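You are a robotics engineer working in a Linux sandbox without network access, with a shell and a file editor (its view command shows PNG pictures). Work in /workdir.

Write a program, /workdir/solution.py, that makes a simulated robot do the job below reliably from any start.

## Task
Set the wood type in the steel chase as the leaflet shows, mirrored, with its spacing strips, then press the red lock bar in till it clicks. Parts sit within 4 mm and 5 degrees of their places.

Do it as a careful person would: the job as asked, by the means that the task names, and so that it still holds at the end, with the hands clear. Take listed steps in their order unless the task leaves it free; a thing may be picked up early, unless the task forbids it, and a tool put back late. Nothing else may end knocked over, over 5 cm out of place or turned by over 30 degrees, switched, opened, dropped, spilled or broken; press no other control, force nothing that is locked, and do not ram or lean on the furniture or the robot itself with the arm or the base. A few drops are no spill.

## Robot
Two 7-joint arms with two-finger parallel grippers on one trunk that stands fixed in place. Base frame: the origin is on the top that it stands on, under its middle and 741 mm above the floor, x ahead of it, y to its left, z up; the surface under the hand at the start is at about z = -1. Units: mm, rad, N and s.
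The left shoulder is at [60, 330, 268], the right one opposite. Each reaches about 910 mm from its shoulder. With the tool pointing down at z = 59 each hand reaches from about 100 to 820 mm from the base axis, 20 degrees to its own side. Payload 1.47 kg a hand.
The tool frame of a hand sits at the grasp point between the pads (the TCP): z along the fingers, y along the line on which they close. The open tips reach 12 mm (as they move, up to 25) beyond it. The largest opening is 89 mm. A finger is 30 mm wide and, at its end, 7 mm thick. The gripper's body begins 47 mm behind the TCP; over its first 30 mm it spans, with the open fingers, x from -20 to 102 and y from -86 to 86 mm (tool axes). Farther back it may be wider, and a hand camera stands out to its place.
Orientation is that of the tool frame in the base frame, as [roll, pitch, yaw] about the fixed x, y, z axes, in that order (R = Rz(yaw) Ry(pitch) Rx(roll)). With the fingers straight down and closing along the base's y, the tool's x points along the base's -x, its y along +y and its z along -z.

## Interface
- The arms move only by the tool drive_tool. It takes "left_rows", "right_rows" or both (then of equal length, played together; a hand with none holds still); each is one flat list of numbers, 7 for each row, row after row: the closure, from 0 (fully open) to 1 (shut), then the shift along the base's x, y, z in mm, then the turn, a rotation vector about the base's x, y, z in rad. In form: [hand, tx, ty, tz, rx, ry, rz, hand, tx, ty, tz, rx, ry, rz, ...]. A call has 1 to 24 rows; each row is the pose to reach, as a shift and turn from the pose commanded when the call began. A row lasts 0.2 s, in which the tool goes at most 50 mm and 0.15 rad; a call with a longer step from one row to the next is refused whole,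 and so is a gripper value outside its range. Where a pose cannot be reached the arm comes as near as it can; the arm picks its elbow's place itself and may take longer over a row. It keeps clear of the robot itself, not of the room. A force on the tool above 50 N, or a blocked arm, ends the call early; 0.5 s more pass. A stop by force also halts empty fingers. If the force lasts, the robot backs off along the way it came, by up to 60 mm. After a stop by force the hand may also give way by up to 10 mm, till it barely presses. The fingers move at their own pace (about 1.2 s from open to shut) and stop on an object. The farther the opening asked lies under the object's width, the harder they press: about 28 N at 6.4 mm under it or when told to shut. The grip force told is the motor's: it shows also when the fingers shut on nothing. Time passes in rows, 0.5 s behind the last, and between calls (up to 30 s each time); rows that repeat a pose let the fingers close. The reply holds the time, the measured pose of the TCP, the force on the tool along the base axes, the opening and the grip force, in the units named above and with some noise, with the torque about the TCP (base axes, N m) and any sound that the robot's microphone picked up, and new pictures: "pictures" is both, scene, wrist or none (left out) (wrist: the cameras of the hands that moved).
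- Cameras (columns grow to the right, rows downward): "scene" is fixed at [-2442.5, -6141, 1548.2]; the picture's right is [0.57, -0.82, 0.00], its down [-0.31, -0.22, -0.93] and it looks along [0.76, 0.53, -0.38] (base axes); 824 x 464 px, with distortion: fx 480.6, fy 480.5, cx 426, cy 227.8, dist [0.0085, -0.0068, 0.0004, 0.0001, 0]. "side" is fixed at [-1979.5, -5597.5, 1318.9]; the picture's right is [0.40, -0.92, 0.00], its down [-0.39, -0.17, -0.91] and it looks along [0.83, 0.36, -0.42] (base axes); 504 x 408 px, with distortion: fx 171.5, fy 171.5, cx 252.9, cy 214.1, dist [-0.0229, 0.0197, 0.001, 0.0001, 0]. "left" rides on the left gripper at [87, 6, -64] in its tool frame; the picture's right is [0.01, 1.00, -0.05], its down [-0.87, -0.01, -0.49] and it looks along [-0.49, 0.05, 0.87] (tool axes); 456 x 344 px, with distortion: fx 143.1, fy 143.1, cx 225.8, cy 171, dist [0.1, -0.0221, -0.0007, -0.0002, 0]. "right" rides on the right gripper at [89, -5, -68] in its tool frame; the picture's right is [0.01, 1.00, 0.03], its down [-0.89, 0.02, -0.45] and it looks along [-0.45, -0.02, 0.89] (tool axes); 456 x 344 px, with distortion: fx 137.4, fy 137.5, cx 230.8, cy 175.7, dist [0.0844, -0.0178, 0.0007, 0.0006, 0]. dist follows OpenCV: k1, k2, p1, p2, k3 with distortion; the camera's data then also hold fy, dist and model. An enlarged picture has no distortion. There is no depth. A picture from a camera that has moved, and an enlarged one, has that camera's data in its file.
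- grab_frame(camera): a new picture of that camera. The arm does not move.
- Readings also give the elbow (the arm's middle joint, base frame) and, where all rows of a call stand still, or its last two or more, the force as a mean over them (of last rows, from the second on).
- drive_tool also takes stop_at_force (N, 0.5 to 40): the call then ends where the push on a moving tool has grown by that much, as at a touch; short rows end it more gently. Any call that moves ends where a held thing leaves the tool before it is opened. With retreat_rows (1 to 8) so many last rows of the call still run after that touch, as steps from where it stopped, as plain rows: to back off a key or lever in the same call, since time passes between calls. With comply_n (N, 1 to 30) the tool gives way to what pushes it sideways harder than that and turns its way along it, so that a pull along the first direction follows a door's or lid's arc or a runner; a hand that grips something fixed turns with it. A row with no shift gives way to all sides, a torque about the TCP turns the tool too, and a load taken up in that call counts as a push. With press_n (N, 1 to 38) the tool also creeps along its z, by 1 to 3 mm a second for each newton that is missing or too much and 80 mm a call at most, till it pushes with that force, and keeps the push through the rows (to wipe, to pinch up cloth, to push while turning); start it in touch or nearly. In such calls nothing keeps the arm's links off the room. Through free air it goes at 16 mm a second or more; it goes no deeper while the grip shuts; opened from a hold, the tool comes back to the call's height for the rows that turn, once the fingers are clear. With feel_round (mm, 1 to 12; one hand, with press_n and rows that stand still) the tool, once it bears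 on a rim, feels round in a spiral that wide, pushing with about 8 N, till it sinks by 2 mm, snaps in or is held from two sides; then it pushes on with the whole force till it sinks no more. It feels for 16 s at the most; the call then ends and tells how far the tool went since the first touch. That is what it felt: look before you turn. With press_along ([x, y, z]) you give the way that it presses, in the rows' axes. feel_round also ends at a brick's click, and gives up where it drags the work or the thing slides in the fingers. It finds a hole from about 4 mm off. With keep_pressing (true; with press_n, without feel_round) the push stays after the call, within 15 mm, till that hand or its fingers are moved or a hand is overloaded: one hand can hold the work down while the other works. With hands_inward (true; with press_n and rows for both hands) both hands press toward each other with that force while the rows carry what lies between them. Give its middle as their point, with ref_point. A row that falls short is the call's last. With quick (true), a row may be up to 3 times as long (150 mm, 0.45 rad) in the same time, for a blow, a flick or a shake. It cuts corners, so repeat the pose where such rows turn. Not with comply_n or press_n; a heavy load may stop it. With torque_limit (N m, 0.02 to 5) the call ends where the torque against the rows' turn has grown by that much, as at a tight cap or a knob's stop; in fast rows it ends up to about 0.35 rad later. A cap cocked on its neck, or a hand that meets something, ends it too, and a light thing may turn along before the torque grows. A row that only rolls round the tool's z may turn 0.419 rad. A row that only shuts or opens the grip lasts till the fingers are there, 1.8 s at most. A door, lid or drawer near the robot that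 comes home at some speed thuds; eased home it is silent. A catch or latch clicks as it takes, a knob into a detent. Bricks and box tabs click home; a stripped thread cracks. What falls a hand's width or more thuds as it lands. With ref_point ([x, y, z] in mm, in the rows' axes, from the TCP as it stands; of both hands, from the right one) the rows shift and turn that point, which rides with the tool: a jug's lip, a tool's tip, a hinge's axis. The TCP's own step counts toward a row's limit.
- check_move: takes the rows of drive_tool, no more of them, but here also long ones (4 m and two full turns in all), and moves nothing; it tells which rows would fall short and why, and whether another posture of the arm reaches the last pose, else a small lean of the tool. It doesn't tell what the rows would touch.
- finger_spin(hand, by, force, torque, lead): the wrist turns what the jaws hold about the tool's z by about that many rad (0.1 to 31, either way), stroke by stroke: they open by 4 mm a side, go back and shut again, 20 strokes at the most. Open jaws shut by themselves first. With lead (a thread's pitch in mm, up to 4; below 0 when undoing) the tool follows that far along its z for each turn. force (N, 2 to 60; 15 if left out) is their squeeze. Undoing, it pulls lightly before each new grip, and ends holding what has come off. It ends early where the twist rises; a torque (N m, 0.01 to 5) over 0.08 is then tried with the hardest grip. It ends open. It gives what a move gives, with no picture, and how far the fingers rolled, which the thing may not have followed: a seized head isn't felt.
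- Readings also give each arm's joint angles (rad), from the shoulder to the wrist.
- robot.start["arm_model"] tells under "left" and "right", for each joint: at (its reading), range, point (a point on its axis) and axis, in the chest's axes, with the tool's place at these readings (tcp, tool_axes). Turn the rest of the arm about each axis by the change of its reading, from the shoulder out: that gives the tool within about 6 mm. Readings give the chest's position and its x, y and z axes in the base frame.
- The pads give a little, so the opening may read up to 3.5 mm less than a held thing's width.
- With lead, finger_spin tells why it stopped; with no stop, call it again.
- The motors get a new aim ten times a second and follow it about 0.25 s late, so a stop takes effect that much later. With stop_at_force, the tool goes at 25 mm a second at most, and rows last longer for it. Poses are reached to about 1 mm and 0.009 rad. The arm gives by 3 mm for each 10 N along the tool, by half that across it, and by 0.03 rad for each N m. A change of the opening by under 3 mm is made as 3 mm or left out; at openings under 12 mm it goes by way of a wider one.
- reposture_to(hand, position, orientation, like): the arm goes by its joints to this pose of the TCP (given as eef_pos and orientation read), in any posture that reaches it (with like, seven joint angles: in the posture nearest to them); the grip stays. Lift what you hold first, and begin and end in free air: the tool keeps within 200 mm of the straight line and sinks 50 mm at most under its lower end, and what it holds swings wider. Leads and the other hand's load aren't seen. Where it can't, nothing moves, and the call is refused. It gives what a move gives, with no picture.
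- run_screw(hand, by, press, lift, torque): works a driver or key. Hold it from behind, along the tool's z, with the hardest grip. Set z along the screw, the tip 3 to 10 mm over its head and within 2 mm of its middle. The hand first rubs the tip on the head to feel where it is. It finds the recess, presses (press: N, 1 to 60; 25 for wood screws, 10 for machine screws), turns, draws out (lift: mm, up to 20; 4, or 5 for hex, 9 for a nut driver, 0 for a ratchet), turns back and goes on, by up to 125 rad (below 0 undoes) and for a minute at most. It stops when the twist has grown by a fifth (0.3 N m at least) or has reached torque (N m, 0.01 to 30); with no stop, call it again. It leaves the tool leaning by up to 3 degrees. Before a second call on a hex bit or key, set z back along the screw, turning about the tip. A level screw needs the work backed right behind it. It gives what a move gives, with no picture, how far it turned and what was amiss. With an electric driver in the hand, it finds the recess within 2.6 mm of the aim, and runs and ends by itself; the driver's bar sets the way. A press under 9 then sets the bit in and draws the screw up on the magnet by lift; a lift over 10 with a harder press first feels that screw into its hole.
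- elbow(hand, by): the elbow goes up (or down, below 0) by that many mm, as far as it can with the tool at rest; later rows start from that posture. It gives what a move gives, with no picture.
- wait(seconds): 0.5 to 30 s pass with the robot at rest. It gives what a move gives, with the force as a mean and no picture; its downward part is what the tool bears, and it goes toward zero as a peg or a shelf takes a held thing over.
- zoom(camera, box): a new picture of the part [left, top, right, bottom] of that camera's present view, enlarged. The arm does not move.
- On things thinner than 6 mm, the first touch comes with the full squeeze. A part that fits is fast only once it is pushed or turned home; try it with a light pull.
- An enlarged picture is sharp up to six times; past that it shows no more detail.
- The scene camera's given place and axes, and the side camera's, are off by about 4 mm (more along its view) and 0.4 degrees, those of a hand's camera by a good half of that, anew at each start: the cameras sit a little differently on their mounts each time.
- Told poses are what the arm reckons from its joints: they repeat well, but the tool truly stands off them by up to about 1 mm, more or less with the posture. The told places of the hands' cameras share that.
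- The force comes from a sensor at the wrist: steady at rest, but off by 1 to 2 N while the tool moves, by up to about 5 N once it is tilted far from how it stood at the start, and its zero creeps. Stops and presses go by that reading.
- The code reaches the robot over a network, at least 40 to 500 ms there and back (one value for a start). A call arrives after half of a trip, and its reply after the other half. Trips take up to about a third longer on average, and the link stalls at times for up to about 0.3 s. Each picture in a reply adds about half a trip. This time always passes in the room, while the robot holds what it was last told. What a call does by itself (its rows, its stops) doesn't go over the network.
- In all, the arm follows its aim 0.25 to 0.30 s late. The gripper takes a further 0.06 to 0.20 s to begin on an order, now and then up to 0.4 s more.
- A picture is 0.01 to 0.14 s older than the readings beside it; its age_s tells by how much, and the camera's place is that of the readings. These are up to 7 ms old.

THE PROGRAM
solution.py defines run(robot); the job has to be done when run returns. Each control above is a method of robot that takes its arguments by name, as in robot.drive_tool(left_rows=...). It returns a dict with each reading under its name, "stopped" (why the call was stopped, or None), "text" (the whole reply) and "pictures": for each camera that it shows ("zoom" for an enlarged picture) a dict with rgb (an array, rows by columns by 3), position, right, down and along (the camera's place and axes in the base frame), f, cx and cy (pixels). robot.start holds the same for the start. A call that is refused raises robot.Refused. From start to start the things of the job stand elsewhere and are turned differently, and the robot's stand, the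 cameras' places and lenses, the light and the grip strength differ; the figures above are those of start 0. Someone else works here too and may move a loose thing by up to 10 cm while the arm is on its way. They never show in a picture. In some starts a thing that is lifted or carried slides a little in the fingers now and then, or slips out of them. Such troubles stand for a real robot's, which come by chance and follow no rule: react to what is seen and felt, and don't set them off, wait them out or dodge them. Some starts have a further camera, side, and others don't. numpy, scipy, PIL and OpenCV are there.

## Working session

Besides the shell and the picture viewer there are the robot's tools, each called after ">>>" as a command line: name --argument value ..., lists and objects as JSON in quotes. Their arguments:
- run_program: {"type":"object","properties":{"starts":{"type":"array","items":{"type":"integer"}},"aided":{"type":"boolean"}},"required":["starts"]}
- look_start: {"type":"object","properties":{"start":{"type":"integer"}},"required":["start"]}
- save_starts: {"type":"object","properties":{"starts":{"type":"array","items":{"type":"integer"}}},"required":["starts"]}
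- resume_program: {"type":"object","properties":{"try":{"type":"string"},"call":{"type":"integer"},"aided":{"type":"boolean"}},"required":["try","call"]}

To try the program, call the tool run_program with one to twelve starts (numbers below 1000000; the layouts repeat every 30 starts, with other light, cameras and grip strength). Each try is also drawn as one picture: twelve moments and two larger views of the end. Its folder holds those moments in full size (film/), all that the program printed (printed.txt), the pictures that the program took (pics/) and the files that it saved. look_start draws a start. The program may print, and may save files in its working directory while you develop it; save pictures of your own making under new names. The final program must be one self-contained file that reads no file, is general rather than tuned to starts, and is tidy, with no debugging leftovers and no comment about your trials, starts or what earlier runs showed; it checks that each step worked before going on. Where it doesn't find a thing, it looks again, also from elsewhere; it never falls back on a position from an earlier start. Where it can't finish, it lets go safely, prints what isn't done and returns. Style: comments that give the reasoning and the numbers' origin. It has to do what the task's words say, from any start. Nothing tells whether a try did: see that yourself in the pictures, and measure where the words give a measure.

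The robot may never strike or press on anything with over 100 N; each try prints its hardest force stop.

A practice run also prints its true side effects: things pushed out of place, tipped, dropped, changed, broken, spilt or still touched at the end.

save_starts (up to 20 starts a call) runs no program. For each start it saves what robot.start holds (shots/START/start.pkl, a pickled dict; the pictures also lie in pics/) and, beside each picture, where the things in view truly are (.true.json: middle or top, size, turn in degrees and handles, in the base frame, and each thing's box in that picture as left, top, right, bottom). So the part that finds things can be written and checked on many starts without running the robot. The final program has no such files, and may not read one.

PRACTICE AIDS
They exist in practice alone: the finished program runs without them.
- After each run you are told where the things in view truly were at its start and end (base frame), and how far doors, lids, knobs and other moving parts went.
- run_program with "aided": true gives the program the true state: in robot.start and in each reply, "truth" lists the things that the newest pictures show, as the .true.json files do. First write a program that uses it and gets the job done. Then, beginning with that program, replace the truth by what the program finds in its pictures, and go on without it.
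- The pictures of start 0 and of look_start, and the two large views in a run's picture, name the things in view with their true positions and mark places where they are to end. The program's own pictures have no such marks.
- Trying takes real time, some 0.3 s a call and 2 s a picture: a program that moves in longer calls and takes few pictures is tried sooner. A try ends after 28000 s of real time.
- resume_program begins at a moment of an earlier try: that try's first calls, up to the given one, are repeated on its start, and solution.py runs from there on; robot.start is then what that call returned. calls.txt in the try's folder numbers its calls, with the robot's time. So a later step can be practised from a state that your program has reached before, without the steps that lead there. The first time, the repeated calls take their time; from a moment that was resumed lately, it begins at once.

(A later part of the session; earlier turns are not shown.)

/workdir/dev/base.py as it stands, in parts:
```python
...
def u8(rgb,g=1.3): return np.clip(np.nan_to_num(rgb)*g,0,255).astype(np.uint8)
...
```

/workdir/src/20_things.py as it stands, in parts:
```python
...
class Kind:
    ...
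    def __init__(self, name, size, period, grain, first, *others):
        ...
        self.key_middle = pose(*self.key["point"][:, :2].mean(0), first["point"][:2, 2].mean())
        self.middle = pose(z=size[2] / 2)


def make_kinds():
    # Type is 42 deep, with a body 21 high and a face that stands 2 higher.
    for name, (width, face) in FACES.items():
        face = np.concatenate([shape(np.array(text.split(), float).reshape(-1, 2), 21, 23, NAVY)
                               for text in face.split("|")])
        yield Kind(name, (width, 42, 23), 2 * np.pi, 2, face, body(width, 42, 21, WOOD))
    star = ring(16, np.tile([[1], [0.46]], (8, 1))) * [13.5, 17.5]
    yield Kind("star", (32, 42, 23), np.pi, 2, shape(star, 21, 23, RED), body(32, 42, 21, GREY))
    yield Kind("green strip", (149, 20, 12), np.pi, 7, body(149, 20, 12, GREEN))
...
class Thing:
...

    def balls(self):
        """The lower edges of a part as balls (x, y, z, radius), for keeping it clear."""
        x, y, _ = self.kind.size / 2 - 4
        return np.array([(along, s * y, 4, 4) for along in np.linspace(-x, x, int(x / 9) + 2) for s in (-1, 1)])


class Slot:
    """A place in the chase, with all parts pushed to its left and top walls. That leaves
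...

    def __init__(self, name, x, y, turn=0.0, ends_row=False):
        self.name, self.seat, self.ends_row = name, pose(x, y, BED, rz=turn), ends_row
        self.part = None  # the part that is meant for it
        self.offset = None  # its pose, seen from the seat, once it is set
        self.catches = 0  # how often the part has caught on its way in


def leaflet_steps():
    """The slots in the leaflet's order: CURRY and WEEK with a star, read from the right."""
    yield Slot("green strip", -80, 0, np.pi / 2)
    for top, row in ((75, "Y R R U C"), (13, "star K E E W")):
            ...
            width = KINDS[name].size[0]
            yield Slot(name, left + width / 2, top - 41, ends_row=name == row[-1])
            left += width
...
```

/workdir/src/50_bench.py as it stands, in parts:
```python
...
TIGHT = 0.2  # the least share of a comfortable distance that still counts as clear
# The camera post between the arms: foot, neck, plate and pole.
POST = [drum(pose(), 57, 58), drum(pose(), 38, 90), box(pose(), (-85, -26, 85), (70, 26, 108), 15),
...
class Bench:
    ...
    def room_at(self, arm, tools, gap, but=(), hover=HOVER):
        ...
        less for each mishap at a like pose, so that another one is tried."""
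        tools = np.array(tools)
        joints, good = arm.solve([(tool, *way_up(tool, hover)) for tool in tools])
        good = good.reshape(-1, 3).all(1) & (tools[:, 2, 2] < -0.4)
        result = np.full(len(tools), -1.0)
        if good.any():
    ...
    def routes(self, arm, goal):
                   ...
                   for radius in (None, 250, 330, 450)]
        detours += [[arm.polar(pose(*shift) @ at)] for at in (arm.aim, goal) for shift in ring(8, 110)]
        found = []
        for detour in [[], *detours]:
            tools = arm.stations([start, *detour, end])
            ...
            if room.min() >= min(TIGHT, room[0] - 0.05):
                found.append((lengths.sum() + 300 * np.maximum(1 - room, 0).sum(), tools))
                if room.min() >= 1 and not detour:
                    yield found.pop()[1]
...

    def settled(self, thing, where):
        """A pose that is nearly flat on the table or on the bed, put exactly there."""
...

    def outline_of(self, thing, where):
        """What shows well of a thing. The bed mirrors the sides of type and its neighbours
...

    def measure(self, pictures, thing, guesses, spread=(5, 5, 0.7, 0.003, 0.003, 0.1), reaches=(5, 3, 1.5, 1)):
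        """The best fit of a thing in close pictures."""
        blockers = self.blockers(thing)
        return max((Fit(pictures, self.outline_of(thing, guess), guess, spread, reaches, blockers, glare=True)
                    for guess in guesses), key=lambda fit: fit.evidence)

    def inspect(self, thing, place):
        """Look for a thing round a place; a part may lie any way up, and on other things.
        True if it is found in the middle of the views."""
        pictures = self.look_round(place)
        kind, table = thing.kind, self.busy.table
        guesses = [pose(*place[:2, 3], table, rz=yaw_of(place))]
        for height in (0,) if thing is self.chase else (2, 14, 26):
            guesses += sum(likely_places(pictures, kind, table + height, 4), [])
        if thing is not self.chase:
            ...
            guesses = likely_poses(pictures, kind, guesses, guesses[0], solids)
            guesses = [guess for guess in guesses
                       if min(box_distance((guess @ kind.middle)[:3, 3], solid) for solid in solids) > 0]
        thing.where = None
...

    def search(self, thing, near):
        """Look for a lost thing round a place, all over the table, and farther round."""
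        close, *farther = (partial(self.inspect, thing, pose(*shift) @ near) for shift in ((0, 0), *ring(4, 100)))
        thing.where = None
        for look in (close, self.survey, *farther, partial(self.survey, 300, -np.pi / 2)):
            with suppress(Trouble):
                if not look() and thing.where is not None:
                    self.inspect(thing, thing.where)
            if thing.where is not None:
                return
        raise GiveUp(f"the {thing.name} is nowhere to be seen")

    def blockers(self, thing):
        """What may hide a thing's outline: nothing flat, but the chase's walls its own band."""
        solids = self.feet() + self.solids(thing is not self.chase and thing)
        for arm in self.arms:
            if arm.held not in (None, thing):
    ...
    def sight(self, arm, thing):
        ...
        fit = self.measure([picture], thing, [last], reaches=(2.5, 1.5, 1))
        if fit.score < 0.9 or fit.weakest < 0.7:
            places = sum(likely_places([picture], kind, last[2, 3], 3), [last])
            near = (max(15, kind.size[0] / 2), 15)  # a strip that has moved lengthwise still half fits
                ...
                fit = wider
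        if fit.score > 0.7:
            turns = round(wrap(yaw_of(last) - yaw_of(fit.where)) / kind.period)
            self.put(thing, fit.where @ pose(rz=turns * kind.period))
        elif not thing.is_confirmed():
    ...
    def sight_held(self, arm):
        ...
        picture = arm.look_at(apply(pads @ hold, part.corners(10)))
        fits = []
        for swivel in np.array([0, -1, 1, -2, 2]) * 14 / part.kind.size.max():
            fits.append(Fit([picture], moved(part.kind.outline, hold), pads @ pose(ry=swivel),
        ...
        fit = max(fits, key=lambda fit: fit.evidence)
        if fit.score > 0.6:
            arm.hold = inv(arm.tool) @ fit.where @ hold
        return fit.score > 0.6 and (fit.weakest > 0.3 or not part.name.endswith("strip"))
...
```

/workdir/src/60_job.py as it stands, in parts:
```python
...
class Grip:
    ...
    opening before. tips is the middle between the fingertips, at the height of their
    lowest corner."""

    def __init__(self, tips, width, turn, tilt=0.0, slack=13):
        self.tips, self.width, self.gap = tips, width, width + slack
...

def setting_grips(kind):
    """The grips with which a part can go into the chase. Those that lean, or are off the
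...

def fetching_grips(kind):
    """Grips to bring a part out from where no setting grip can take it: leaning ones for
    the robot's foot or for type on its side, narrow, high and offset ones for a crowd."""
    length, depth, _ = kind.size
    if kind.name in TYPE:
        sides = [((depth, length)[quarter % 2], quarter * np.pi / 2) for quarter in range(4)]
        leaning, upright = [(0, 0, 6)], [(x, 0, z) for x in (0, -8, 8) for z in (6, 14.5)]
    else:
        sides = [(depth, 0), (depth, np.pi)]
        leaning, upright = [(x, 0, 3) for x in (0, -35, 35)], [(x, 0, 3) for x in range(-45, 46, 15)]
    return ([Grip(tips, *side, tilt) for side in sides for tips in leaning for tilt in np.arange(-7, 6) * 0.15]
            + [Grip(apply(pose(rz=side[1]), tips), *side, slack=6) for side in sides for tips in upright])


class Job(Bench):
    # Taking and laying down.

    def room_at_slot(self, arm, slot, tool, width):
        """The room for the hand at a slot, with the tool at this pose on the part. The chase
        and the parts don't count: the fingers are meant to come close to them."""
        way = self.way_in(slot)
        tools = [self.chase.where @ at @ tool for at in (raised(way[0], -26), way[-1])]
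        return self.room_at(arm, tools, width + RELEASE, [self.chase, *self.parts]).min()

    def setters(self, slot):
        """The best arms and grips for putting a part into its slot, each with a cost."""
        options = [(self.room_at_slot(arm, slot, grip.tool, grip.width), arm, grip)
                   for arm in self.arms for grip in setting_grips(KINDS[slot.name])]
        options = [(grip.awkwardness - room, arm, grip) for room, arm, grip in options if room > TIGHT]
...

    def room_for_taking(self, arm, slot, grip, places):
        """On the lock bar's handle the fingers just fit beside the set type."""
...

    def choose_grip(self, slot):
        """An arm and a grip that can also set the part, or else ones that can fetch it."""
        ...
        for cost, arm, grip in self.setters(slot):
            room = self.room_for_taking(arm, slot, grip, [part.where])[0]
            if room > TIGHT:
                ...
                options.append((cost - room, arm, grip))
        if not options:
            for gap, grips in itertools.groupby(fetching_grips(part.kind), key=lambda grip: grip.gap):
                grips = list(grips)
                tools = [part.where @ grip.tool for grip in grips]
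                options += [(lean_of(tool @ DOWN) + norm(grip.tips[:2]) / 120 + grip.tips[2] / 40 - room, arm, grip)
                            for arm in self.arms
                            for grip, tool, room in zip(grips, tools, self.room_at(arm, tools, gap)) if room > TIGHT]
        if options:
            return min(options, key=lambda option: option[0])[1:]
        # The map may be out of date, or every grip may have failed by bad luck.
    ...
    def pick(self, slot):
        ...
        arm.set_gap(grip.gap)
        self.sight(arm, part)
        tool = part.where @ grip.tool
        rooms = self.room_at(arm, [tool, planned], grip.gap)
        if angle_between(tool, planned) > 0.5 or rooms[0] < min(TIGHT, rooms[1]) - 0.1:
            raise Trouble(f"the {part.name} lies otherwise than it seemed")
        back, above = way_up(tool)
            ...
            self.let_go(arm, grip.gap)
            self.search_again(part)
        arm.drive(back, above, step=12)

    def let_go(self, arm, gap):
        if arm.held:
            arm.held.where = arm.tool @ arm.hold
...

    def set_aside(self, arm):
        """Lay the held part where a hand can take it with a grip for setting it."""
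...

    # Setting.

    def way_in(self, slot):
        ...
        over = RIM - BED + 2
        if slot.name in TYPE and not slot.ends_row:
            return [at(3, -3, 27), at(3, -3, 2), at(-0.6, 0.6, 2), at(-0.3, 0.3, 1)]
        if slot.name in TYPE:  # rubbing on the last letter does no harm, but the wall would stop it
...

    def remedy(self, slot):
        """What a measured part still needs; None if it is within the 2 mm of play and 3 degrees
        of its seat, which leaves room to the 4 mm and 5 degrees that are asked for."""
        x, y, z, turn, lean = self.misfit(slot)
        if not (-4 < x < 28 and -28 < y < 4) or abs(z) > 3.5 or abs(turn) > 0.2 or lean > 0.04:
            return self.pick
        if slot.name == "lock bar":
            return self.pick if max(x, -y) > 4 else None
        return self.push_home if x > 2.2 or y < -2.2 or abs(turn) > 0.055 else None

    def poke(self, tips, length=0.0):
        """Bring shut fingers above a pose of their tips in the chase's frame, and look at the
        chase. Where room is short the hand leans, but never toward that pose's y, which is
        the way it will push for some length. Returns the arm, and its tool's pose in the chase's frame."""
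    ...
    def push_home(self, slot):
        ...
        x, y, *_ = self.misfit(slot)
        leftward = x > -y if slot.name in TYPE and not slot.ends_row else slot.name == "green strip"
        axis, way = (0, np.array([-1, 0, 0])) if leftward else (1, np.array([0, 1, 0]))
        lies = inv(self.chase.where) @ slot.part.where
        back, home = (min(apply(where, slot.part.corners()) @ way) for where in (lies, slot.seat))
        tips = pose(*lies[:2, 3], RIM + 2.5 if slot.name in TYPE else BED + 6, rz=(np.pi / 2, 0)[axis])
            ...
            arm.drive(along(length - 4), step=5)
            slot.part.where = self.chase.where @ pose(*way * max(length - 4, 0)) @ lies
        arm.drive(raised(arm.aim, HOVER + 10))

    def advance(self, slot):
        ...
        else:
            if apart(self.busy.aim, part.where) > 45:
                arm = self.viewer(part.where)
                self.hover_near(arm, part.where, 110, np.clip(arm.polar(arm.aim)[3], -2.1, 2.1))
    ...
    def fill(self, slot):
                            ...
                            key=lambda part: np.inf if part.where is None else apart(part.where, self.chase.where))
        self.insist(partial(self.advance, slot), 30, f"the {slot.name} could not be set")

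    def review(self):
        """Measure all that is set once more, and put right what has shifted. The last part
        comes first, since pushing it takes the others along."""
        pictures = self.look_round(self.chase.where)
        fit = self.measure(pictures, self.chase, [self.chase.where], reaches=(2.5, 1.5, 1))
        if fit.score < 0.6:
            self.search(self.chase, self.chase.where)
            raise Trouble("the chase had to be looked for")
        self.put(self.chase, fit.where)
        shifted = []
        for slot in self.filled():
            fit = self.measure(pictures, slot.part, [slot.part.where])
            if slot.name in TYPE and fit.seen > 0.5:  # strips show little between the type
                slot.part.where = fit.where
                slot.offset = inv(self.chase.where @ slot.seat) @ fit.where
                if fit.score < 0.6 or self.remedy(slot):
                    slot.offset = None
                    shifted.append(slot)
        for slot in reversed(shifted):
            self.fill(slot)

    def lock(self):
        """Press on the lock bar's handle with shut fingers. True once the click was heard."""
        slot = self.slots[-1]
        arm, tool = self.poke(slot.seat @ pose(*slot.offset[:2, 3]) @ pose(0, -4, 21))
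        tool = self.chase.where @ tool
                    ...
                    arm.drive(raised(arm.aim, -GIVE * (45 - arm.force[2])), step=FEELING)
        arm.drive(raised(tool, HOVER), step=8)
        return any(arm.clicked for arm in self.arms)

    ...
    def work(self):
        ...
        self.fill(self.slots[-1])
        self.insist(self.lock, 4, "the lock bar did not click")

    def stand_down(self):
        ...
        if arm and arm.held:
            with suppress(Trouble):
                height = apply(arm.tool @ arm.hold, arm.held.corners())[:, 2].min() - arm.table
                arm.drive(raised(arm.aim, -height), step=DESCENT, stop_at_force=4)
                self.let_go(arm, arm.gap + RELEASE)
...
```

View /workdir/view/a.png

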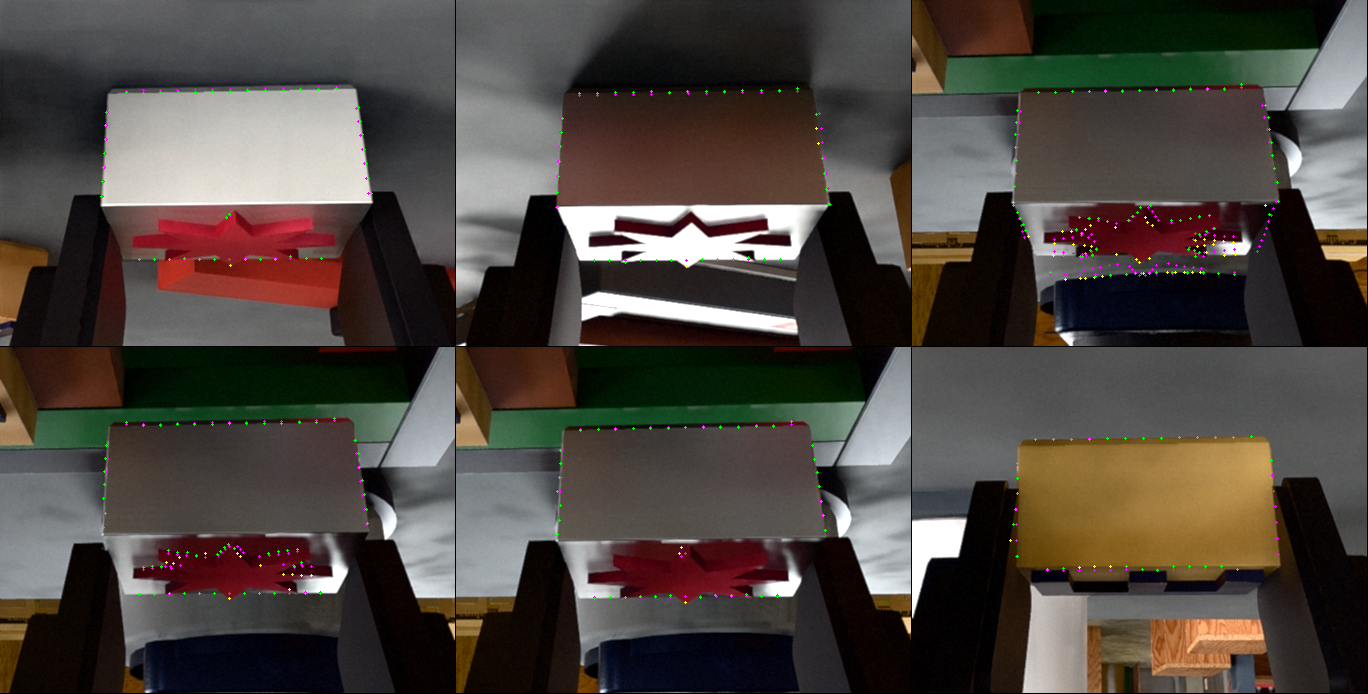

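```bash
cd /workdir && cp -r src /tmp/src_019 && python3 - <<'E'
import sys; sys.path.insert(0,'dev')
from sub import *
T='src/20_things.py'; B='src/50_bench.py'; J='src/60_job.py'
sub(T,'''        self.middle = pose(z=size[2] / 2)
''','''        self.middle = pose(z=size[2] / 2)

    def stands(self):
        """The faces that it can lie on, foot first: a frame in the middle of each, with z
        up, and the size along that frame's axes. Long parts don't stand on end."""
        size = self.size - [0, 0, 9 * (self.name == "lock bar")]  # less the handle
        for x, y in [(0, 0), (1, 0), (-1, 0), (2, 0)] + [(0, 1), (0, -1)] * (self.name in TYPE):
            turn = pose(0, 0, size[2] / 2, x * np.pi / 2, y * np.pi / 2)
            turned = np.abs(size @ turn[:3, :3]).round()
            yield turn @ pose(z=-turned[2] / 2), turned
''')
between(T,'    def balls(self):','class Slot:','''    def balls(self):
        """The long edges of a part as balls (x, y, z, radius), for keeping it clear."""
        x, y, z = self.kind.size / [2, 2, 1] - 4
        return np.array(list(itertools.product(np.linspace(-x, x, int(x / 9) + 2), (-y, y), (4, z), [4])))


''')
sub(T,'''    def __init__(self, name, x, y, turn=0.0, ends_row=False):
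        self.name, self.seat, self.ends_row = name, pose(x, y, BED, rz=turn), ends_row
''','''    def __init__(self, name, x, y, turn=0.0, free=(False, True)):
        self.name, self.seat = name, pose(x, y, BED, rz=turn)
        self.free = np.array(free)  # whether the bed is still bare to its right, and below it
''')
sub(T,'''        self.catches = 0  # how often the part has caught on its way in
''','''        self.catches = self.pushes = 0  # how often the part has caught, and was pushed home
''')
sub(T,'Slot("green strip", -80, 0, np.pi / 2)','Slot("green strip", -80, 0, np.pi / 2, free=(True, False))')
sub(T,'ends_row=name == row[-1])','free=(name != row[-1], True))')

# ---- bench
sub(B,'''        tools = np.array(tools)
        joints, good = arm.solve([(tool, *way_up(tool, hover)) for tool in tools])
        good = good.reshape(-1, 3).all(1) & (tools[:, 2, 2] < -0.4)
''','''        tools = np.array(tools)
        joints, good = arm.solve([(tool, *way_up(tool, hover)) for tool in tools])
        good = good.reshape(-1, 3).all(1) & (tools[:, 2, 2] < -np.cos(MOST_LEAN))
''')
sub(B,'''# The camera post between''','''MOST_LEAN = 1.15  # of the tool; farther, and the gripper's body meets the table
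# The camera post between''')
sub(B,'''        detours += [[arm.polar(pose(*shift) @ at)] for at in (arm.aim, goal) for shift in ring(8, 110)]
''','''        detours += [[arm.polar(pose(*shift) @ at)] for at in (arm.aim, goal)
                    for shift in (*ring(8, 110), *ring(8, 220))]
''')
sub(B,'''                found.append((lengths.sum() + 300 * np.maximum(1 - room, 0).sum(), tools))
''','''                fall = (max(tool[2, 3] for tool in tools) - top) * bool(arm.held)  # loads are kept low
                found.append((lengths.sum() + 300 * np.maximum(1 - room, 0).sum() + 10 * fall, tools))
''')
between(B,'    def settled(self','    def outline_of(','''    def settled(self, thing, where, within=4.5):
        """A pose that is nearly flat on the table or on the bed, put exactly there."""
        if thing.name.endswith("strip") and lean_of(where) > 2:  # either face may be up
            where = where @ pose(z=thing.kind.size[2], rx=np.pi)
        level = self.chase.where[2, 3] + BED if self.in_chase(thing, where) else self.busy.table
        stand, size = min(thing.kind.stands(), key=lambda face: lean_of(where @ face[0]))
        flat = pose(*apply(where @ stand, UP * size / 2)[:2], level, rz=yaw_of(where @ stand)) @ inv(stand)
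        return flat if np.abs(apply(where - flat, thing.corners())[:, 2]).max() < within else where

''')
between(B,'    def measure(self','    def inspect(','''    def measure(self, pictures, thing, guesses, spread=(5, 5, 0.7, 0.003, 0.003, 0.1), reaches=(5, 3, 1.5, 1)):
        """The best fit of a thing in close pictures; spread is along the table's axes. If type
        has shifted, the chase fits better without it."""
        def fitted(outline, guess):
            along_own_axes = np.sqrt(np.reshape(spread, (2, 3)) ** 2 @ guess[:3, :3] ** 2).ravel()
            return Fit(pictures, outline, guess, along_own_axes, reaches, self.blockers(thing), glare=True)

        fit = max((fitted(self.outline_of(thing, guess), guess) for guess in guesses), key=lambda fit: fit.evidence)
        if thing is self.chase and self.filled() and fit.score <= 0.7:
            bare = max((fitted(thing.kind.outline, guess) for guess in guesses), key=lambda fit: fit.evidence)
            return max(fit, bare, key=lambda fit: fit.score)
        return fit

''')
sub(B,'''            guesses = [guess for guess in guesses
''','''            guesses += [self.settled(thing, guess, 15) for guess in guesses]
            guesses = [guess for guess in guesses
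''')
between(B,'    def search(self','    def blockers(','''    def search(self, thing, near):
        """Look for a lost thing round a place, in widening rings, and all over the table."""
        def round_about(shifts):
            return [partial(self.inspect, thing, pose(*shift) @ near) for shift in shifts]

        thing.where = None
        for look in (*round_about([(0, 0)]), self.survey, *round_about(ring(5, 90)),
                     partial(self.survey, 300, -np.pi / 2), *round_about(ring(10, 190))):
            with suppress(Trouble):
                if not look() and thing.where is not None:
                    self.inspect(thing, thing.where)
            if thing.where is not None:
                return
        raise GiveUp(f"the {thing.name} is nowhere to be seen")

''')
sub(B,'''        if fit.score < 0.9 or fit.weakest < 0.7:
''','''        if (fit.score < 0.9 or fit.weakest < 0.7) and lean_of(last) < 0.2:
''')
sub(B,'''        if fit.score > 0.7:
            turns = round(wrap(yaw_of(last) - yaw_of(fit.where)) / kind.period)
''','''        if fit.score > 0.7 and (fit.seen > 0.5 or outline is not kind.first):  # strokes look alike
            turns = round(yaw_of(inv(fit.where) @ last) / kind.period)
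''')
between(B,'        fits = []\n        for swivel','        if fit.score > 0.6:\n            arm.hold','''        outline, fits = moved(part.kind.outline, hold), []
        for swivel in np.array([0, -1, 1, -2, 2]) * 14 / part.kind.size.max():
            fits.append(Fit([picture], outline, pads @ pose(ry=swivel), (4, 2, 3, 0.01, 0.1, 0.02),
                            (5, 3, 1.5, 1), glare=True))
            if fits[-1].score > 0.9:
                break
        fit = max(fits, key=lambda fit: fit.evidence)
        if part.name in TYPE and fit.seen < 0.5:  # a side alone fits many poses, so a slide has to be plain
            firm = Fit([picture], outline, pads, (1, 1, 1, 0.01, 0.02, 0.01), (2, 1.5, 1), glare=True)
            fit = firm if firm.evidence > fit.evidence - 25 else fit
''')

# ---- job
between(J,'    def __init__(self, tips, width','def setting_grips','''    def __init__(self, tips, width, turn, tilt=0.0, slack=13, stand=pose()):
        self.tips, self.width, self.gap, self.stand = tips, width, width + slack, stand
        self.awkwardness = 1.2 * abs(tilt) + abs(tips[0]) / 100
        self.tool = (stand @ raised(pose(*tips, rz=turn), PAD_HALF * abs(np.sin(tilt)))
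                     @ pose(ry=tilt) @ DOWN @ pose(z=-tip_reach(width - 2)))


''')
sub(J,'''    lowest corner."""
''','''    lowest corner, seen from the stand: the face on which the part is to be laid down."""
''')
between(J,'def fetching_grips','class Job','''def fetching_grips(kind):
    """Grips to bring a part out from where no setting grip can take it: narrow, high and
    offset ones for a crowd, and leaning ones for the robot's foot. By leaning one way and
    then the other, the hand also turns fallen type over, a quarter turn at a time."""
    for stand, (length, depth, height) in kind.stands():
        if kind.name in TYPE:
            sides = [((depth, length)[quarter % 2], quarter * np.pi / 2) for quarter in range(4)]
            leaning, upright = [(0, 0, 6)], [(x, 0, z) for x in (0, -8, 8) for z in (6, height - 8.5)]
        else:
            sides, z = [(depth, 0), (depth, np.pi)], 3 if height < depth else height - 7
            leaning, upright = [(x, 0, z) for x in (0, -35, 35)], [(x, 0, z) for x in range(-45, 46, 15)]
        for width, turn in sides:
            yield from (Grip(tips, width, turn, tilt, 13, stand) for tips in leaning for tilt in np.arange(-7, 6) * 0.15)
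            yield from (Grip(apply(pose(rz=turn), tips), width, turn, 0, 6, stand) for tips in upright)


def ways_to_lay(part):
    """The poses in which a part can be let go over a place, the most upright first. A long
    part on its edge can't be turned flat in the hand, but topples once it leans by 0.55."""
    turns = [inv(stand) for stand, _ in part.kind.stands()]
    if part.name not in TYPE:
        turns += [pose(rx=roll) @ turn for turn in turns[1:] for roll in (-0.65, 0.65)]
    for turn in sorted(turns, key=lean_of):
        corners = apply(turn, part.corners())
        yield pose(*-corners.mean(0)[:2], -corners[:, 2].min()) @ turn


''')
between(J,'        if not options:\n            for gap, grips','        if options:\n            return min','''        if not options:
            grips = [grip for grip in fetching_grips(part.kind) if lean_of(part.where @ grip.tool @ DOWN) < MOST_LEAN]
            for arm, gap in itertools.product(self.arms, {grip.gap for grip in grips}):
                some = [grip for grip in grips if grip.gap == gap]
                tools = [part.where @ grip.tool for grip in some]
                options += [(2 * lean_of(grip.stand) + lean_of(tool @ DOWN) + np.abs(grip.tips) @ [1, 1, 3] / 120 - room,
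                             arm, grip) for grip, tool, room in zip(some, tools, self.room_at(arm, tools, gap))
                            if room > TIGHT]
''')
sub(J,'''        self.sight(arm, part)
        tool = part.where @ grip.tool
''','''        self.sight(arm, part)
        if self.remedy(slot) != self.pick:
            return
        tool = part.where @ grip.tool
''')
sub(J,'''            self.search_again(part)
        arm.drive(back, above, step=12)
''','''            self.search_again(part)
        if self.in_chase(part, part.where):  # straight up, so as not to drag its neighbours along
            back = raised(tool, 30)
        arm.drive(back, above, step=12)
''')
between(J,'    def set_aside(self','    # Setting.','''    def best_place(self, arm, places, tool, next_grips):
        """The first of the places where there is ample room for the tool at this pose on it, and
        then for one of the next grips; or else the best one, if any."""
        place, best = None, 0
        for some in (places[i:i + 60] for i in range(0, min(len(places), 1500), 60)):
            here = self.room_at(arm, [raised(at, 2) @ tool for at in some], arm.gap + 12)
            then = np.max([np.full(len(some), 0.01)] + [room_for(some) for room_for in next_grips], 0)
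            rooms = np.minimum(here, then).clip(None, 0.55) * (here > TIGHT)
            if rooms.max() > best:
                place, best = some[rooms.argmax()], rooms.max()
            if best > 0.5:
                break
        return place

    def set_aside(self, arm):
        """Lay the held part as upright as the grip allows, and where a hand can take it again:
        to set it, or else to turn it over further."""
        part = arm.held
        slot = next(slot for slot in self.slots if slot.part is part)
        places, balls = self.free_places(part), hand_balls(arm.gap + 12)
        for way in ways_to_lay(part):
            tool, lies = way @ inv(arm.hold), way if part.name in TYPE else pose()
            if lean_of(tool @ DOWN) > MOST_LEAN or min(apply(tool, balls[:, :3])[:, 2] - balls[:, 3]) < -1:
                continue
            grips = [option[1:] for option in self.setters(slot)]
            if lean_of(lies) > 1:
                grips = [(other, grip) for other in self.arms for grip in fetching_grips(part.kind)
                         if lean_of(grip.stand) < lean_of(lies) - 1 and 0.6 < lean_of(lies @ grip.tool @ DOWN) < 0.9]
            place = self.best_place(arm, places, tool, [partial(self.room_for_taking, slot, *grip, lies) for grip in grips])
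            if place is not None:
                break
        else:
            raise GiveUp(f"there is no free place for the {part.name}")
        self.travel(arm, raised(place @ tool, HOVER))
        self.sight_held(arm)
        tool = place @ way @ inv(arm.hold)
        arm.drive(raised(tool, HOVER - 8), raised(tool, 1), step=DESCENT, stop_at_force=5)
        if arm.tool[2, 3] > tool[2, 3] + 10:
            arm.mishaps += [tool] * 2
            arm.drive(raised(tool, HOVER), step=12)
            self.recognise(self.look_round(place))
            raise Trouble(f"something lay where the {part.name} was to be laid down")
        arm.held, part.where = None, place @ lies
        self.let_go(arm, arm.gap + 12)

    def empty_hands(self):
        if self.holder():
            self.set_aside(self.holder())

    def search(self, thing, near):
        """A search goes high and far, so nothing is taken along."""
        self.empty_hands()
        super().search(thing, near)

''')
between(J,'    def room_for_taking(','    def choose_grip(','''    def room_for_taking(self, slot, arm, grip, lies, places):
        """The room for a grip on a part that lies in this pose on each of the places. On the
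        lock bar's handle the fingers just fit beside the set type."""
        but = [slot.part, *(other.part for other in self.filled() if slot.name == "lock bar")]
        return self.room_at(arm, [place @ lies @ grip.tool for place in places], grip.gap, but)

''')
sub(J,'self.room_for_taking(arm, slot, grip, [part.where])[0]','self.room_for_taking(slot, arm, grip, pose(), [part.where])[0]')
sub(J,'if slot.name in TYPE and not slot.ends_row:\n            return','if slot.name in TYPE and slot.free[0]:\n            return')
between(J,'    def remedy(','    def poke(','''    def remedy(self, slot):
        """What a measured part still needs; None if it is within the 2 mm of play and 3 degrees
        of its seat. What is left after pushing it to the stop is mostly the cameras' error, so
        the limits then widen, but keep under the 4 mm and 5 degrees that are asked for."""
        x, y, z, turn, lean = self.misfit(slot)
        if not (-4 < x < 28 and -28 < y < 4) or abs(z) > 3.5 or abs(turn) > 0.2 or lean > 0.04:
            return self.pick
        if slot.name == "lock bar":
            return self.pick if max(x, -y) > 4 else None
        lag = max(*slot.free * [x, -y], 42 * abs(turn))
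        return self.push_home if lag > 2.2 + 0.4 * min(slot.pushes, 3) else None

''')
between(J,'        leftward = x > -y','        lies = inv(self.chase.where) @ slot.part.where\n        back','''        axis = np.argmax(np.where(slot.free, [x, -y], -np.inf))
        way = np.array([(-1, 0, 0), (0, 1, 0)][axis])
''')
sub(J,'''            slot.part.where = self.chase.where @ pose(*way * max(length - 4, 0)) @ lies
''','''            slot.part.where = self.chase.where @ pose(*way * max(length - 4, 0)) @ lies
            slot.pushes += 1
''')
sub(J,'''            if apart(self.busy.aim, part.where) > 45:
''','''            if apart(self.busy.aim, part.where) > 45 or lean_of(self.busy.aim @ DOWN) > 0.6:
''')
sub(J,'slot), 30, f"the','slot), 40, f"the')
between(J,'    def review(self','    def lock(self','''    def review(self):
        """Measure all that is set once more, and put right what has shifted. The last part
        comes first, since pushing it takes the others along."""
        self.empty_hands()
        pictures = self.look_round(self.chase.where)
        fit = self.measure(pictures, self.chase, [self.chase.where], reaches=(2.5, 1.5, 1))
        if fit.score < 0.6:
            self.search_again(self.chase)
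        self.put(self.chase, fit.where)
        shifted = []
        for slot in self.filled():
            part = slot.part
            fit = self.measure(pictures, part, [part.where])
            if fit.score < 0.7:  # it can only have gone to the right, or down
                shifts = {(x * slot.free[0], -y * slot.free[1]) for x in (0, 7, 14) for y in (0, 7, 14)}
                fit = self.measure(pictures, part, [self.chase.where @ pose(*shift) @ slot.seat for shift in shifts])
            if fit.seen > 0.5 and (slot.name in TYPE or fit.score > 0.8):  # strips show little between the type
                part.where, slot.offset = fit.where, inv(self.chase.where @ slot.seat) @ fit.where
                if fit.score < 0.6 or self.remedy(slot):
                    slot.offset, slot.pushes = None, 0
                    shifted.append(slot)
        for slot in reversed(shifted):
            self.fill(slot)

''')
sub(J,'''        arm.drive(raised(tool, HOVER), step=8)
        return any''','''        with suppress(Trouble):
            arm.drive(*way_up(tool), step=8)
        return any''')
sub(J,'self.insist(self.lock, 4,','self.insist(self.lock, 6,')
E
cat dev/sub.py; cat dev/t19.py
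```

```text
def sub(p,a,b):
    p='/workdir/'+p; s=open(p).read(); assert s.count(a)==1,(p,a,s.count(a)); open(p,'w').write(s.replace(a,b))
def between(p,a,z,b):
    p='/workdir/'+p; s=open(p).read(); assert s.count(a)==1,(p,a,s.count(a)); i=s.index(a); j=s.index(z,i) if z else len(s); open(p,'w').write(s[:i]+b+s[j:])
from base import *
import time
rng=np.random.default_rng(int(sys.argv[1]))
C=[pose(181,37,-5,rz=-.017),pose(238,219,-5,rz=np.radians(-170)),pose(262,230,-5,rz=np.radians(19)),pose(231,-188,-5,rz=np.radians(-83))]
while len(C)<int(sys.argv[2]):
    c=pose(rng.uniform(170,280),rng.uniform(-250,250),-5,rz=rng.integers(4)*np.pi/2+rng.normal()*.3); s=box(c,(-106,-91,0),(106,91,16))
    if box_distance([[60,330,0],[60,-330,0],[0,0,0]],s).min()>68: C.append(c)
for c in C:
    J=empty_job(c); t=time.time()
    R=[-min([o[0] for o in J.setters(x)],default=9) for x in J.slots]
    P=[]
    J.travel=lambda arm,goal:None; J.sight=lambda *a:None
    for a in J.arms: a.set_gap=lambda g:None
    for tips,d in ((pose(-39,0,10,rz=np.pi/2),24),(pose(10,24,10),24),(pose(10,-38,10),24),(pose(10,-66,25),0)):
        a,tool=J.poke(tips); P.append(J.room_at(a,[c@tool,c@tips@pose(y=d)@inv(tips)@tool],0,[J.chase]).min())
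    if min(R)<.6 or min(P)<.4: print(c[:2,3].round(),round(np.degrees(yaw_of(c))),' '.join(f'{x.name[:2]}:{r:.1f}' for x,r in zip(J.slots,R) if r<.6),'| poke',np.array(P))
print(time.time()-t)
```

```bash
cd /workdir/dev && cat > t24.py <<'E'
from base import *
import time
rng=np.random.default_rng(int(sys.argv[1]))
J,pics,d=job_at('019_start0',209)
J.travel=lambda arm,goal:None; J.sight_held=lambda a:True
def nosearch(*a): pass
J.search=nosearch
for a in J.arms:
    a.set_gap=lambda g:None
    def drive(*g,a=a,**k): a.tool=a.aim=g[-1]; return {'stopped':None}
    a.drive=drive
for name in sys.argv[2:]:
    slot=[s for s in J.slots if s.name.startswith(name)][-1]; part=slot.part=[p for p in J.parts if p.name==slot.name and p not in [s.part for s in J.filled()]][0]; keep=part.where
    for stand,size in list(part.kind.stands())[1:]:
        part.where=None; P=J.free_places(part); part.where=P[rng.integers(min(len(P),1500))]@pose(rz=rng.normal()*.1)@inv(stand); out=[]; t0=time.time(); p0=part.where[:2,3].round()
        part.where=J.settled(part,part.where)
        for i in range(5):
            out.append(f'L{lean_of(part.where):.1f}')
            try: arm,g=J.choose_grip(slot)
            except Trouble: out.append('NONE'); break
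            arm.held,arm.hold,arm.gap=part,inv(g.tool),g.width; J.busy=arm
            out.append(f'({arm.name[0]} {lean_of(part.where@g.tool@DOWN):.2f}->{lean_of(inv(g.stand)@g.tool@DOWN):.2f} w{g.width:.0f} {np.round(g.tips)})')
            if J.can_set(arm,slot): out.append('SET'); break
            try: J.set_aside(arm); out.append(f'toollean {lean_of(arm.aim@DOWN):.2f}')
            except GiveUp: out.append('GIVEUP'); break
            finally:
                for b in J.arms: b.tool=b.aim=b.from_polar(b.side*1.9,380,ALOFT,b.side*np.pi/2)
        for b in J.arms: b.held=None
        print(name,size,p0,*out,round(time.time()-t0,1))
    part.where=keep
E
python3 t24.py 0 E W brown lock
```

```text
E [24. 23. 42.] [214. -25.] L1.6 (l 0.52->1.05 w24 [0 0 6]) toollean 1.05 L0.0 (l 0.00->0.00 w42 [ 4.  0. 14.]) SET 2.4
E [24. 23. 42.] [458. 309.] L1.6 (l 0.52->1.05 w24 [0 0 6]) toollean 1.05 L0.0 (l 0.00->0.00 w42 [ 4.  0. 14.]) SET 2.4
E [24. 42. 23.] [250. 225.] L3.1 (r 0.52->1.05 w42 [0 0 6]) toollean 1.05 L1.6 (r 0.52->1.05 w42 [0 0 6]) toollean 1.05 L0.0 (r 0.00->0.00 w42 [ 4.  0. 14.]) SET 3.5
E [23. 42. 24.] [ 217. -508.] L1.6 (r 0.52->1.05 w42 [0 0 6]) toollean 1.05 L0.0 (r 0.00->0.00 w42 [ 4.  0. 14.]) SET 1.5
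E [23. 42. 24.] [ 461. -224.] L1.6 (l 0.52->1.05 w42 [0 0 6]) toollean 1.05 L0.0 (l 0.00->0.00 w42 [ 4.  0. 14.]) SET 2.4
W [44. 23. 42.] [359. 108.] L1.6 (l 0.52->1.05 w44 [0 0 6]) toollean 1.05 L0.0 (l 0.00->0.00 w42 [ 0.  0. 14.]) SET 2.6
W [44. 23. 42.] [191.  42.] L1.6 (r 0.52->1.05 w44 [0 0 6]) toollean 1.05 L0.0 (r 0.00->0.00 w42 [ 0.  0. 14.]) SET 1.1
W [44. 42. 23.] [350. 100.] L3.1 (r 0.52->1.05 w44 [0 0 6]) toollean 1.05 L1.6 (r 0.52->1.05 w44 [0 0 6]) toollean 1.05 L0.0 (r 0.00->0.00 w42 [ 0.  0. 14.]) SET 2.5
W [23. 42. 44.] [ 533. -392.] L1.6 (r 0.52->1.05 w42 [0 0 6]) toollean 1.05 L0.0 (r 0.00->0.00 w42 [ 0.  0. 14.]) SET 1.1
W [23. 42. 44.] [157. 141.] L1.6 (r 0.00->0.00 w42 [0 0 6]) toollean 0.00 L1.6 (r 0.52->1.05 w42 [0 0 6]) toollean 1.05 L0.0 (r 0.00->0.00 w42 [ 0.  0. 14.]) SET 1.7
brown [158.  12.  20.] [494. 250.] L1.6 (l 0.00->0.00 w12 [ 0.  0. 13.]) toollean 0.65 L0.0 (r 0.00->0.00 w20 [0 0 3]) SET 0.8
brown [158.  12.  20.] [396.  21.] L1.6 (r 0.00->0.00 w12 [ 0.  0. 13.]) toollean 0.65 L0.0 (l 0.00->0.00 w20 [0 0 3]) SET 0.8
brown [158.  20.  12.] [125. 100.] L0.0 (r 0.00->0.00 w20 [0 0 3]) SET 0.1
lock [158.  12.  24.] [ 404. -521.] L1.6 (r 0.45->0.45 w12 [-35.   0.  17.]) toollean 0.77 L0.0 (r 0.00->0.00 w12 [ 0 -4 15]) SET 0.8
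lock [158.  12.  24.] [ 229. -480.] L1.6 (r 0.30->0.30 w12 [-35.   0.  17.]) toollean 0.71 L0.0 (r 0.00->0.00 w12 [ 0 -4 15]) SET 0.8
lock [158.  24.  12.] [ 275. -575.] L3.1 (r 0.00->0.00 w24 [0 0 3]) toollean 0.65 L0.0 (r 0.00->0.00 w12 [ 0 -4 15]) SET 0.8
```

```bash
cd /workdir/dev && python3 - <<'E'
from base import *
for n in (225,274,508):
    d=pickle.load(open(f'/workdir/runs/019_start0/round{n}.pkl','rb'))
    print([(t['name'][-6:],t['centre'][:2],t['tilt']) for t in d['truth']])
E
python3 - <<'E'
import sys; sys.path.insert(0,'/workdir/dev')
from sub import *
J='src/60_job.py'
between(J,'                options += [(2 * lean_of(grip.stand)','        if options:\n            return min','''                for grip, tool, room in zip(some, tools, self.room_at(arm, tools, gap)):
                    cost = 2 * lean_of(grip.stand) + max(lean_of(tool @ DOWN), grip.awkwardness) + grip.tips[2] / 40
                    options += [(cost - room, arm, grip)] * bool(room > TIGHT)
''')
sub(J,'1.2 * abs(tilt) + abs(tips[0]) / 100','1.2 * abs(tilt) + norm(tips[:2]) / 100')
open('/workdir/dev/drops.py','w').write('''

# stress test: parts are dropped on purpose
_set_in = Job.set_in; DROPPED = set(); RNG = [None]
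def _drop(self, arm, slot):
    if RNG[0] is None: RNG[0] = np.random.default_rng(int(abs(self.chase.where[0, 3]) + SALT))
    rng = RNG[0]
    if id(slot) in DROPPED or rng.random() > 0.45:
        DROPPED.add(id(slot)); return _set_in(self, arm, slot)
    DROPPED.add(id(slot)); part = arm.held
    for _ in range(30):
        mode = rng.choice(['table', 'forme', 'onto'], p=[.4, .4, .2]); turn = pose(rz=rng.uniform(-3.1, 3.1))
        if mode == 'table':
            P = self.free_places(part); s = rng.choice([-1, 1])
            at = raised(P[rng.integers(min(len(P), 400))], 55) @ (pose(ry=s * 1.0) if part.name in TYPE else pose(rx=s * 1.1))
        elif mode == 'forme': at = self.chase.where @ pose(rng.uniform(-100, 100), rng.uniform(-80, 85), HOVER + 4) @ turn
        else:
            L = [t for t in self.lying() if t.name in TYPE and not self.in_chase(t, t.where)]
            at = pose(*rng.normal(size=2) * 15, HOVER) @ L[rng.integers(len(L))].where @ turn
        if self.room_at(arm, [at @ inv(arm.hold)], arm.gap + 10, hover=0)[0] > .8: break
    else: return _set_in(self, arm, slot)
    self.travel(arm, at @ inv(arm.hold))
    arm.held = part.where = None; arm.set_gap(arm.gap + 12); log('DROP', part.name, mode, six(at))
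    arm.drive(arm.aim @ pose(z=-25))
    raise Trouble(f"DROP {part.name[:5]}")
Job.set_in = _drop
SALT = 0
''')
E
cd /workdir; cat dev/build.sh; cat dev/spy.py dev/drops.py > dev/spydrops.py; dev/build.sh dev/spydrops.py; python3 -c "import ast;ast.parse(open('solution.py').read())"; wc -l solution.py
```

```text
[(' chase', [280.0, -153.0], 0), (' strip', [359.0, -148.0], 0), (' strip', [274.0, -218.0], 0), (' strip', [254.0, -640.0], 0), ('tter c', [200.0, -405.0], 0), ('tter u', [415.0, 0.0], 0), ('tter r', [267.0, -188.0], 0), ('tter r', [299.0, -186.0], 0), ('tter y', [333.0, -183.0], 0), ('tter e', [293.0, -493.0], 0), ('tter k', [399.0, -301.0], 0), (' block', [283.0, 40.0], 0), ('ck bar', [472.0, -505.0], 0), ('eaflet', [612.0, -93.0], 0), ('tter a', [299.0, -297.0], 0), ('nk tin', [661.0, 257.0], 0)]
[(' chase', [280.0, -153.0], 0), (' strip', [359.0, -148.0], 0), (' strip', [275.0, -218.0], 0), (' strip', [254.0, -640.0], 0), ('tter c', [199.0, -405.0], 0), ('tter u', [236.0, -189.0], 0), ('tter r', [267.0, -188.0], 0), ('tter r', [299.0, -186.0], 0), ('tter y', [333.0, -183.0], 0), ('tter e', [293.0, -493.0], 0), ('tter k', [399.0, -301.0], 0), (' block', [283.0, 40.0], 0), ('ck bar', [472.0, -505.0], 0), ('tter a', [299.0, -297.0], 0), ('tter t', [376.0, -358.0], 0)]
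[(' chase', [280.0, -153.0], 0), (' strip', [359.0, -148.0], 0), (' strip', [275.0, -218.0], 0), (' strip', [254.0, -640.0], 0), ('tter c', [199.0, -405.0], 0), ('tter u', [236.0, -189.0], 0), ('tter r', [267.0, -188.0], 0), ('tter r', [299.0, -186.0], 0), ('tter y', [333.0, -183.0], 0), ('tter e', [293.0, -493.0], 0), ('tter k', [399.0, -301.0], 0), (' block', [283.0, 40.0], 0), ('ck bar', [472.0, -505.0], 0), ('tter a', [299.0, -297.0], 0), ('tter t', [376.0, -358.0], 0)]
#!/bin/bash
# build.sh [extra files...] : concatenates src/*.py and extras into solution.py
cd /workdir && cat src/*.py "$@" > solution.py && python -m py_compile solution.py && rm -rf __pycache__ && wc -l solution.py
1800 solution.py
1800 solution.py
```

```bash
cd /workdir/dev && python3 - <<'E'
from base import *
print([(t['name'][-6:],t['centre'][:2]) for t in layout(0)])
J,pics,d=job_at('019_start0',274)
print([(t.name,t.where[:2,3].round()) for t in J.things if t.where is not None])
ims=[]
for p in pics:
    im=u8(p.rgb).copy()
    for xy in ((199,-405,10),(310,-351,10)):
        cv2.circle(im,tuple(p.project(np.array([xy]))[0][0].astype(int).tolist()),12,(0,255,0),2)
    ims.append(cv2.resize(im,None,fx=.7,fy=.7))
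ims.append(u8(call_tile('019_start0',262)['rgb']))
mont(ims,2)
E
```

```text
[(' chase', [280.0, -153.0]), (' strip', [425.0, 66.0]), (' strip', [265.0, 178.0]), (' strip', [254.0, -640.0]), ('tter c', [200.0, -405.0]), ('tter u', [467.0, 192.0]), ('tter r', [373.0, 217.0]), ('tter r', [446.0, -175.0]), ('tter y', [440.0, 349.0]), ('tter e', [293.0, -493.0]), ('tter k', [399.0, -301.0]), (' block', [283.0, 40.0]), ('ck bar', [472.0, -505.0]), ('tter t', [376.0, -358.0]), ('eaflet', [612.0, -93.0]), ('tter a', [299.0, -297.0])]
[('chase', array([ 280., -154.])), ('green strip', array([ 360., -148.])), ('brown strip', array([ 275., -219.])), ('Y', array([ 333., -183.])), ('R', array([ 267., -188.])), ('R', array([ 299., -185.])), ('U', array([ 236., -189.])), ('brown strip', array([ 256., -639.])), ('star', array([281.,  45.])), ('K', array([ 399., -300.])), ('E', array([ 294., -492.])), ('E', array([119., -10.])), ('W', array([162., 229.])), ('lock bar', array([ 474., -504.])), ('leaflet', array([608., -89.])), ('tin', array([658., 258.])), ('tin', array([564., 397.])), ('proof pad', array([ 677., -570.])), ('A', array([ 301., -295.])), ('T', array([ 377., -357.]))]
```

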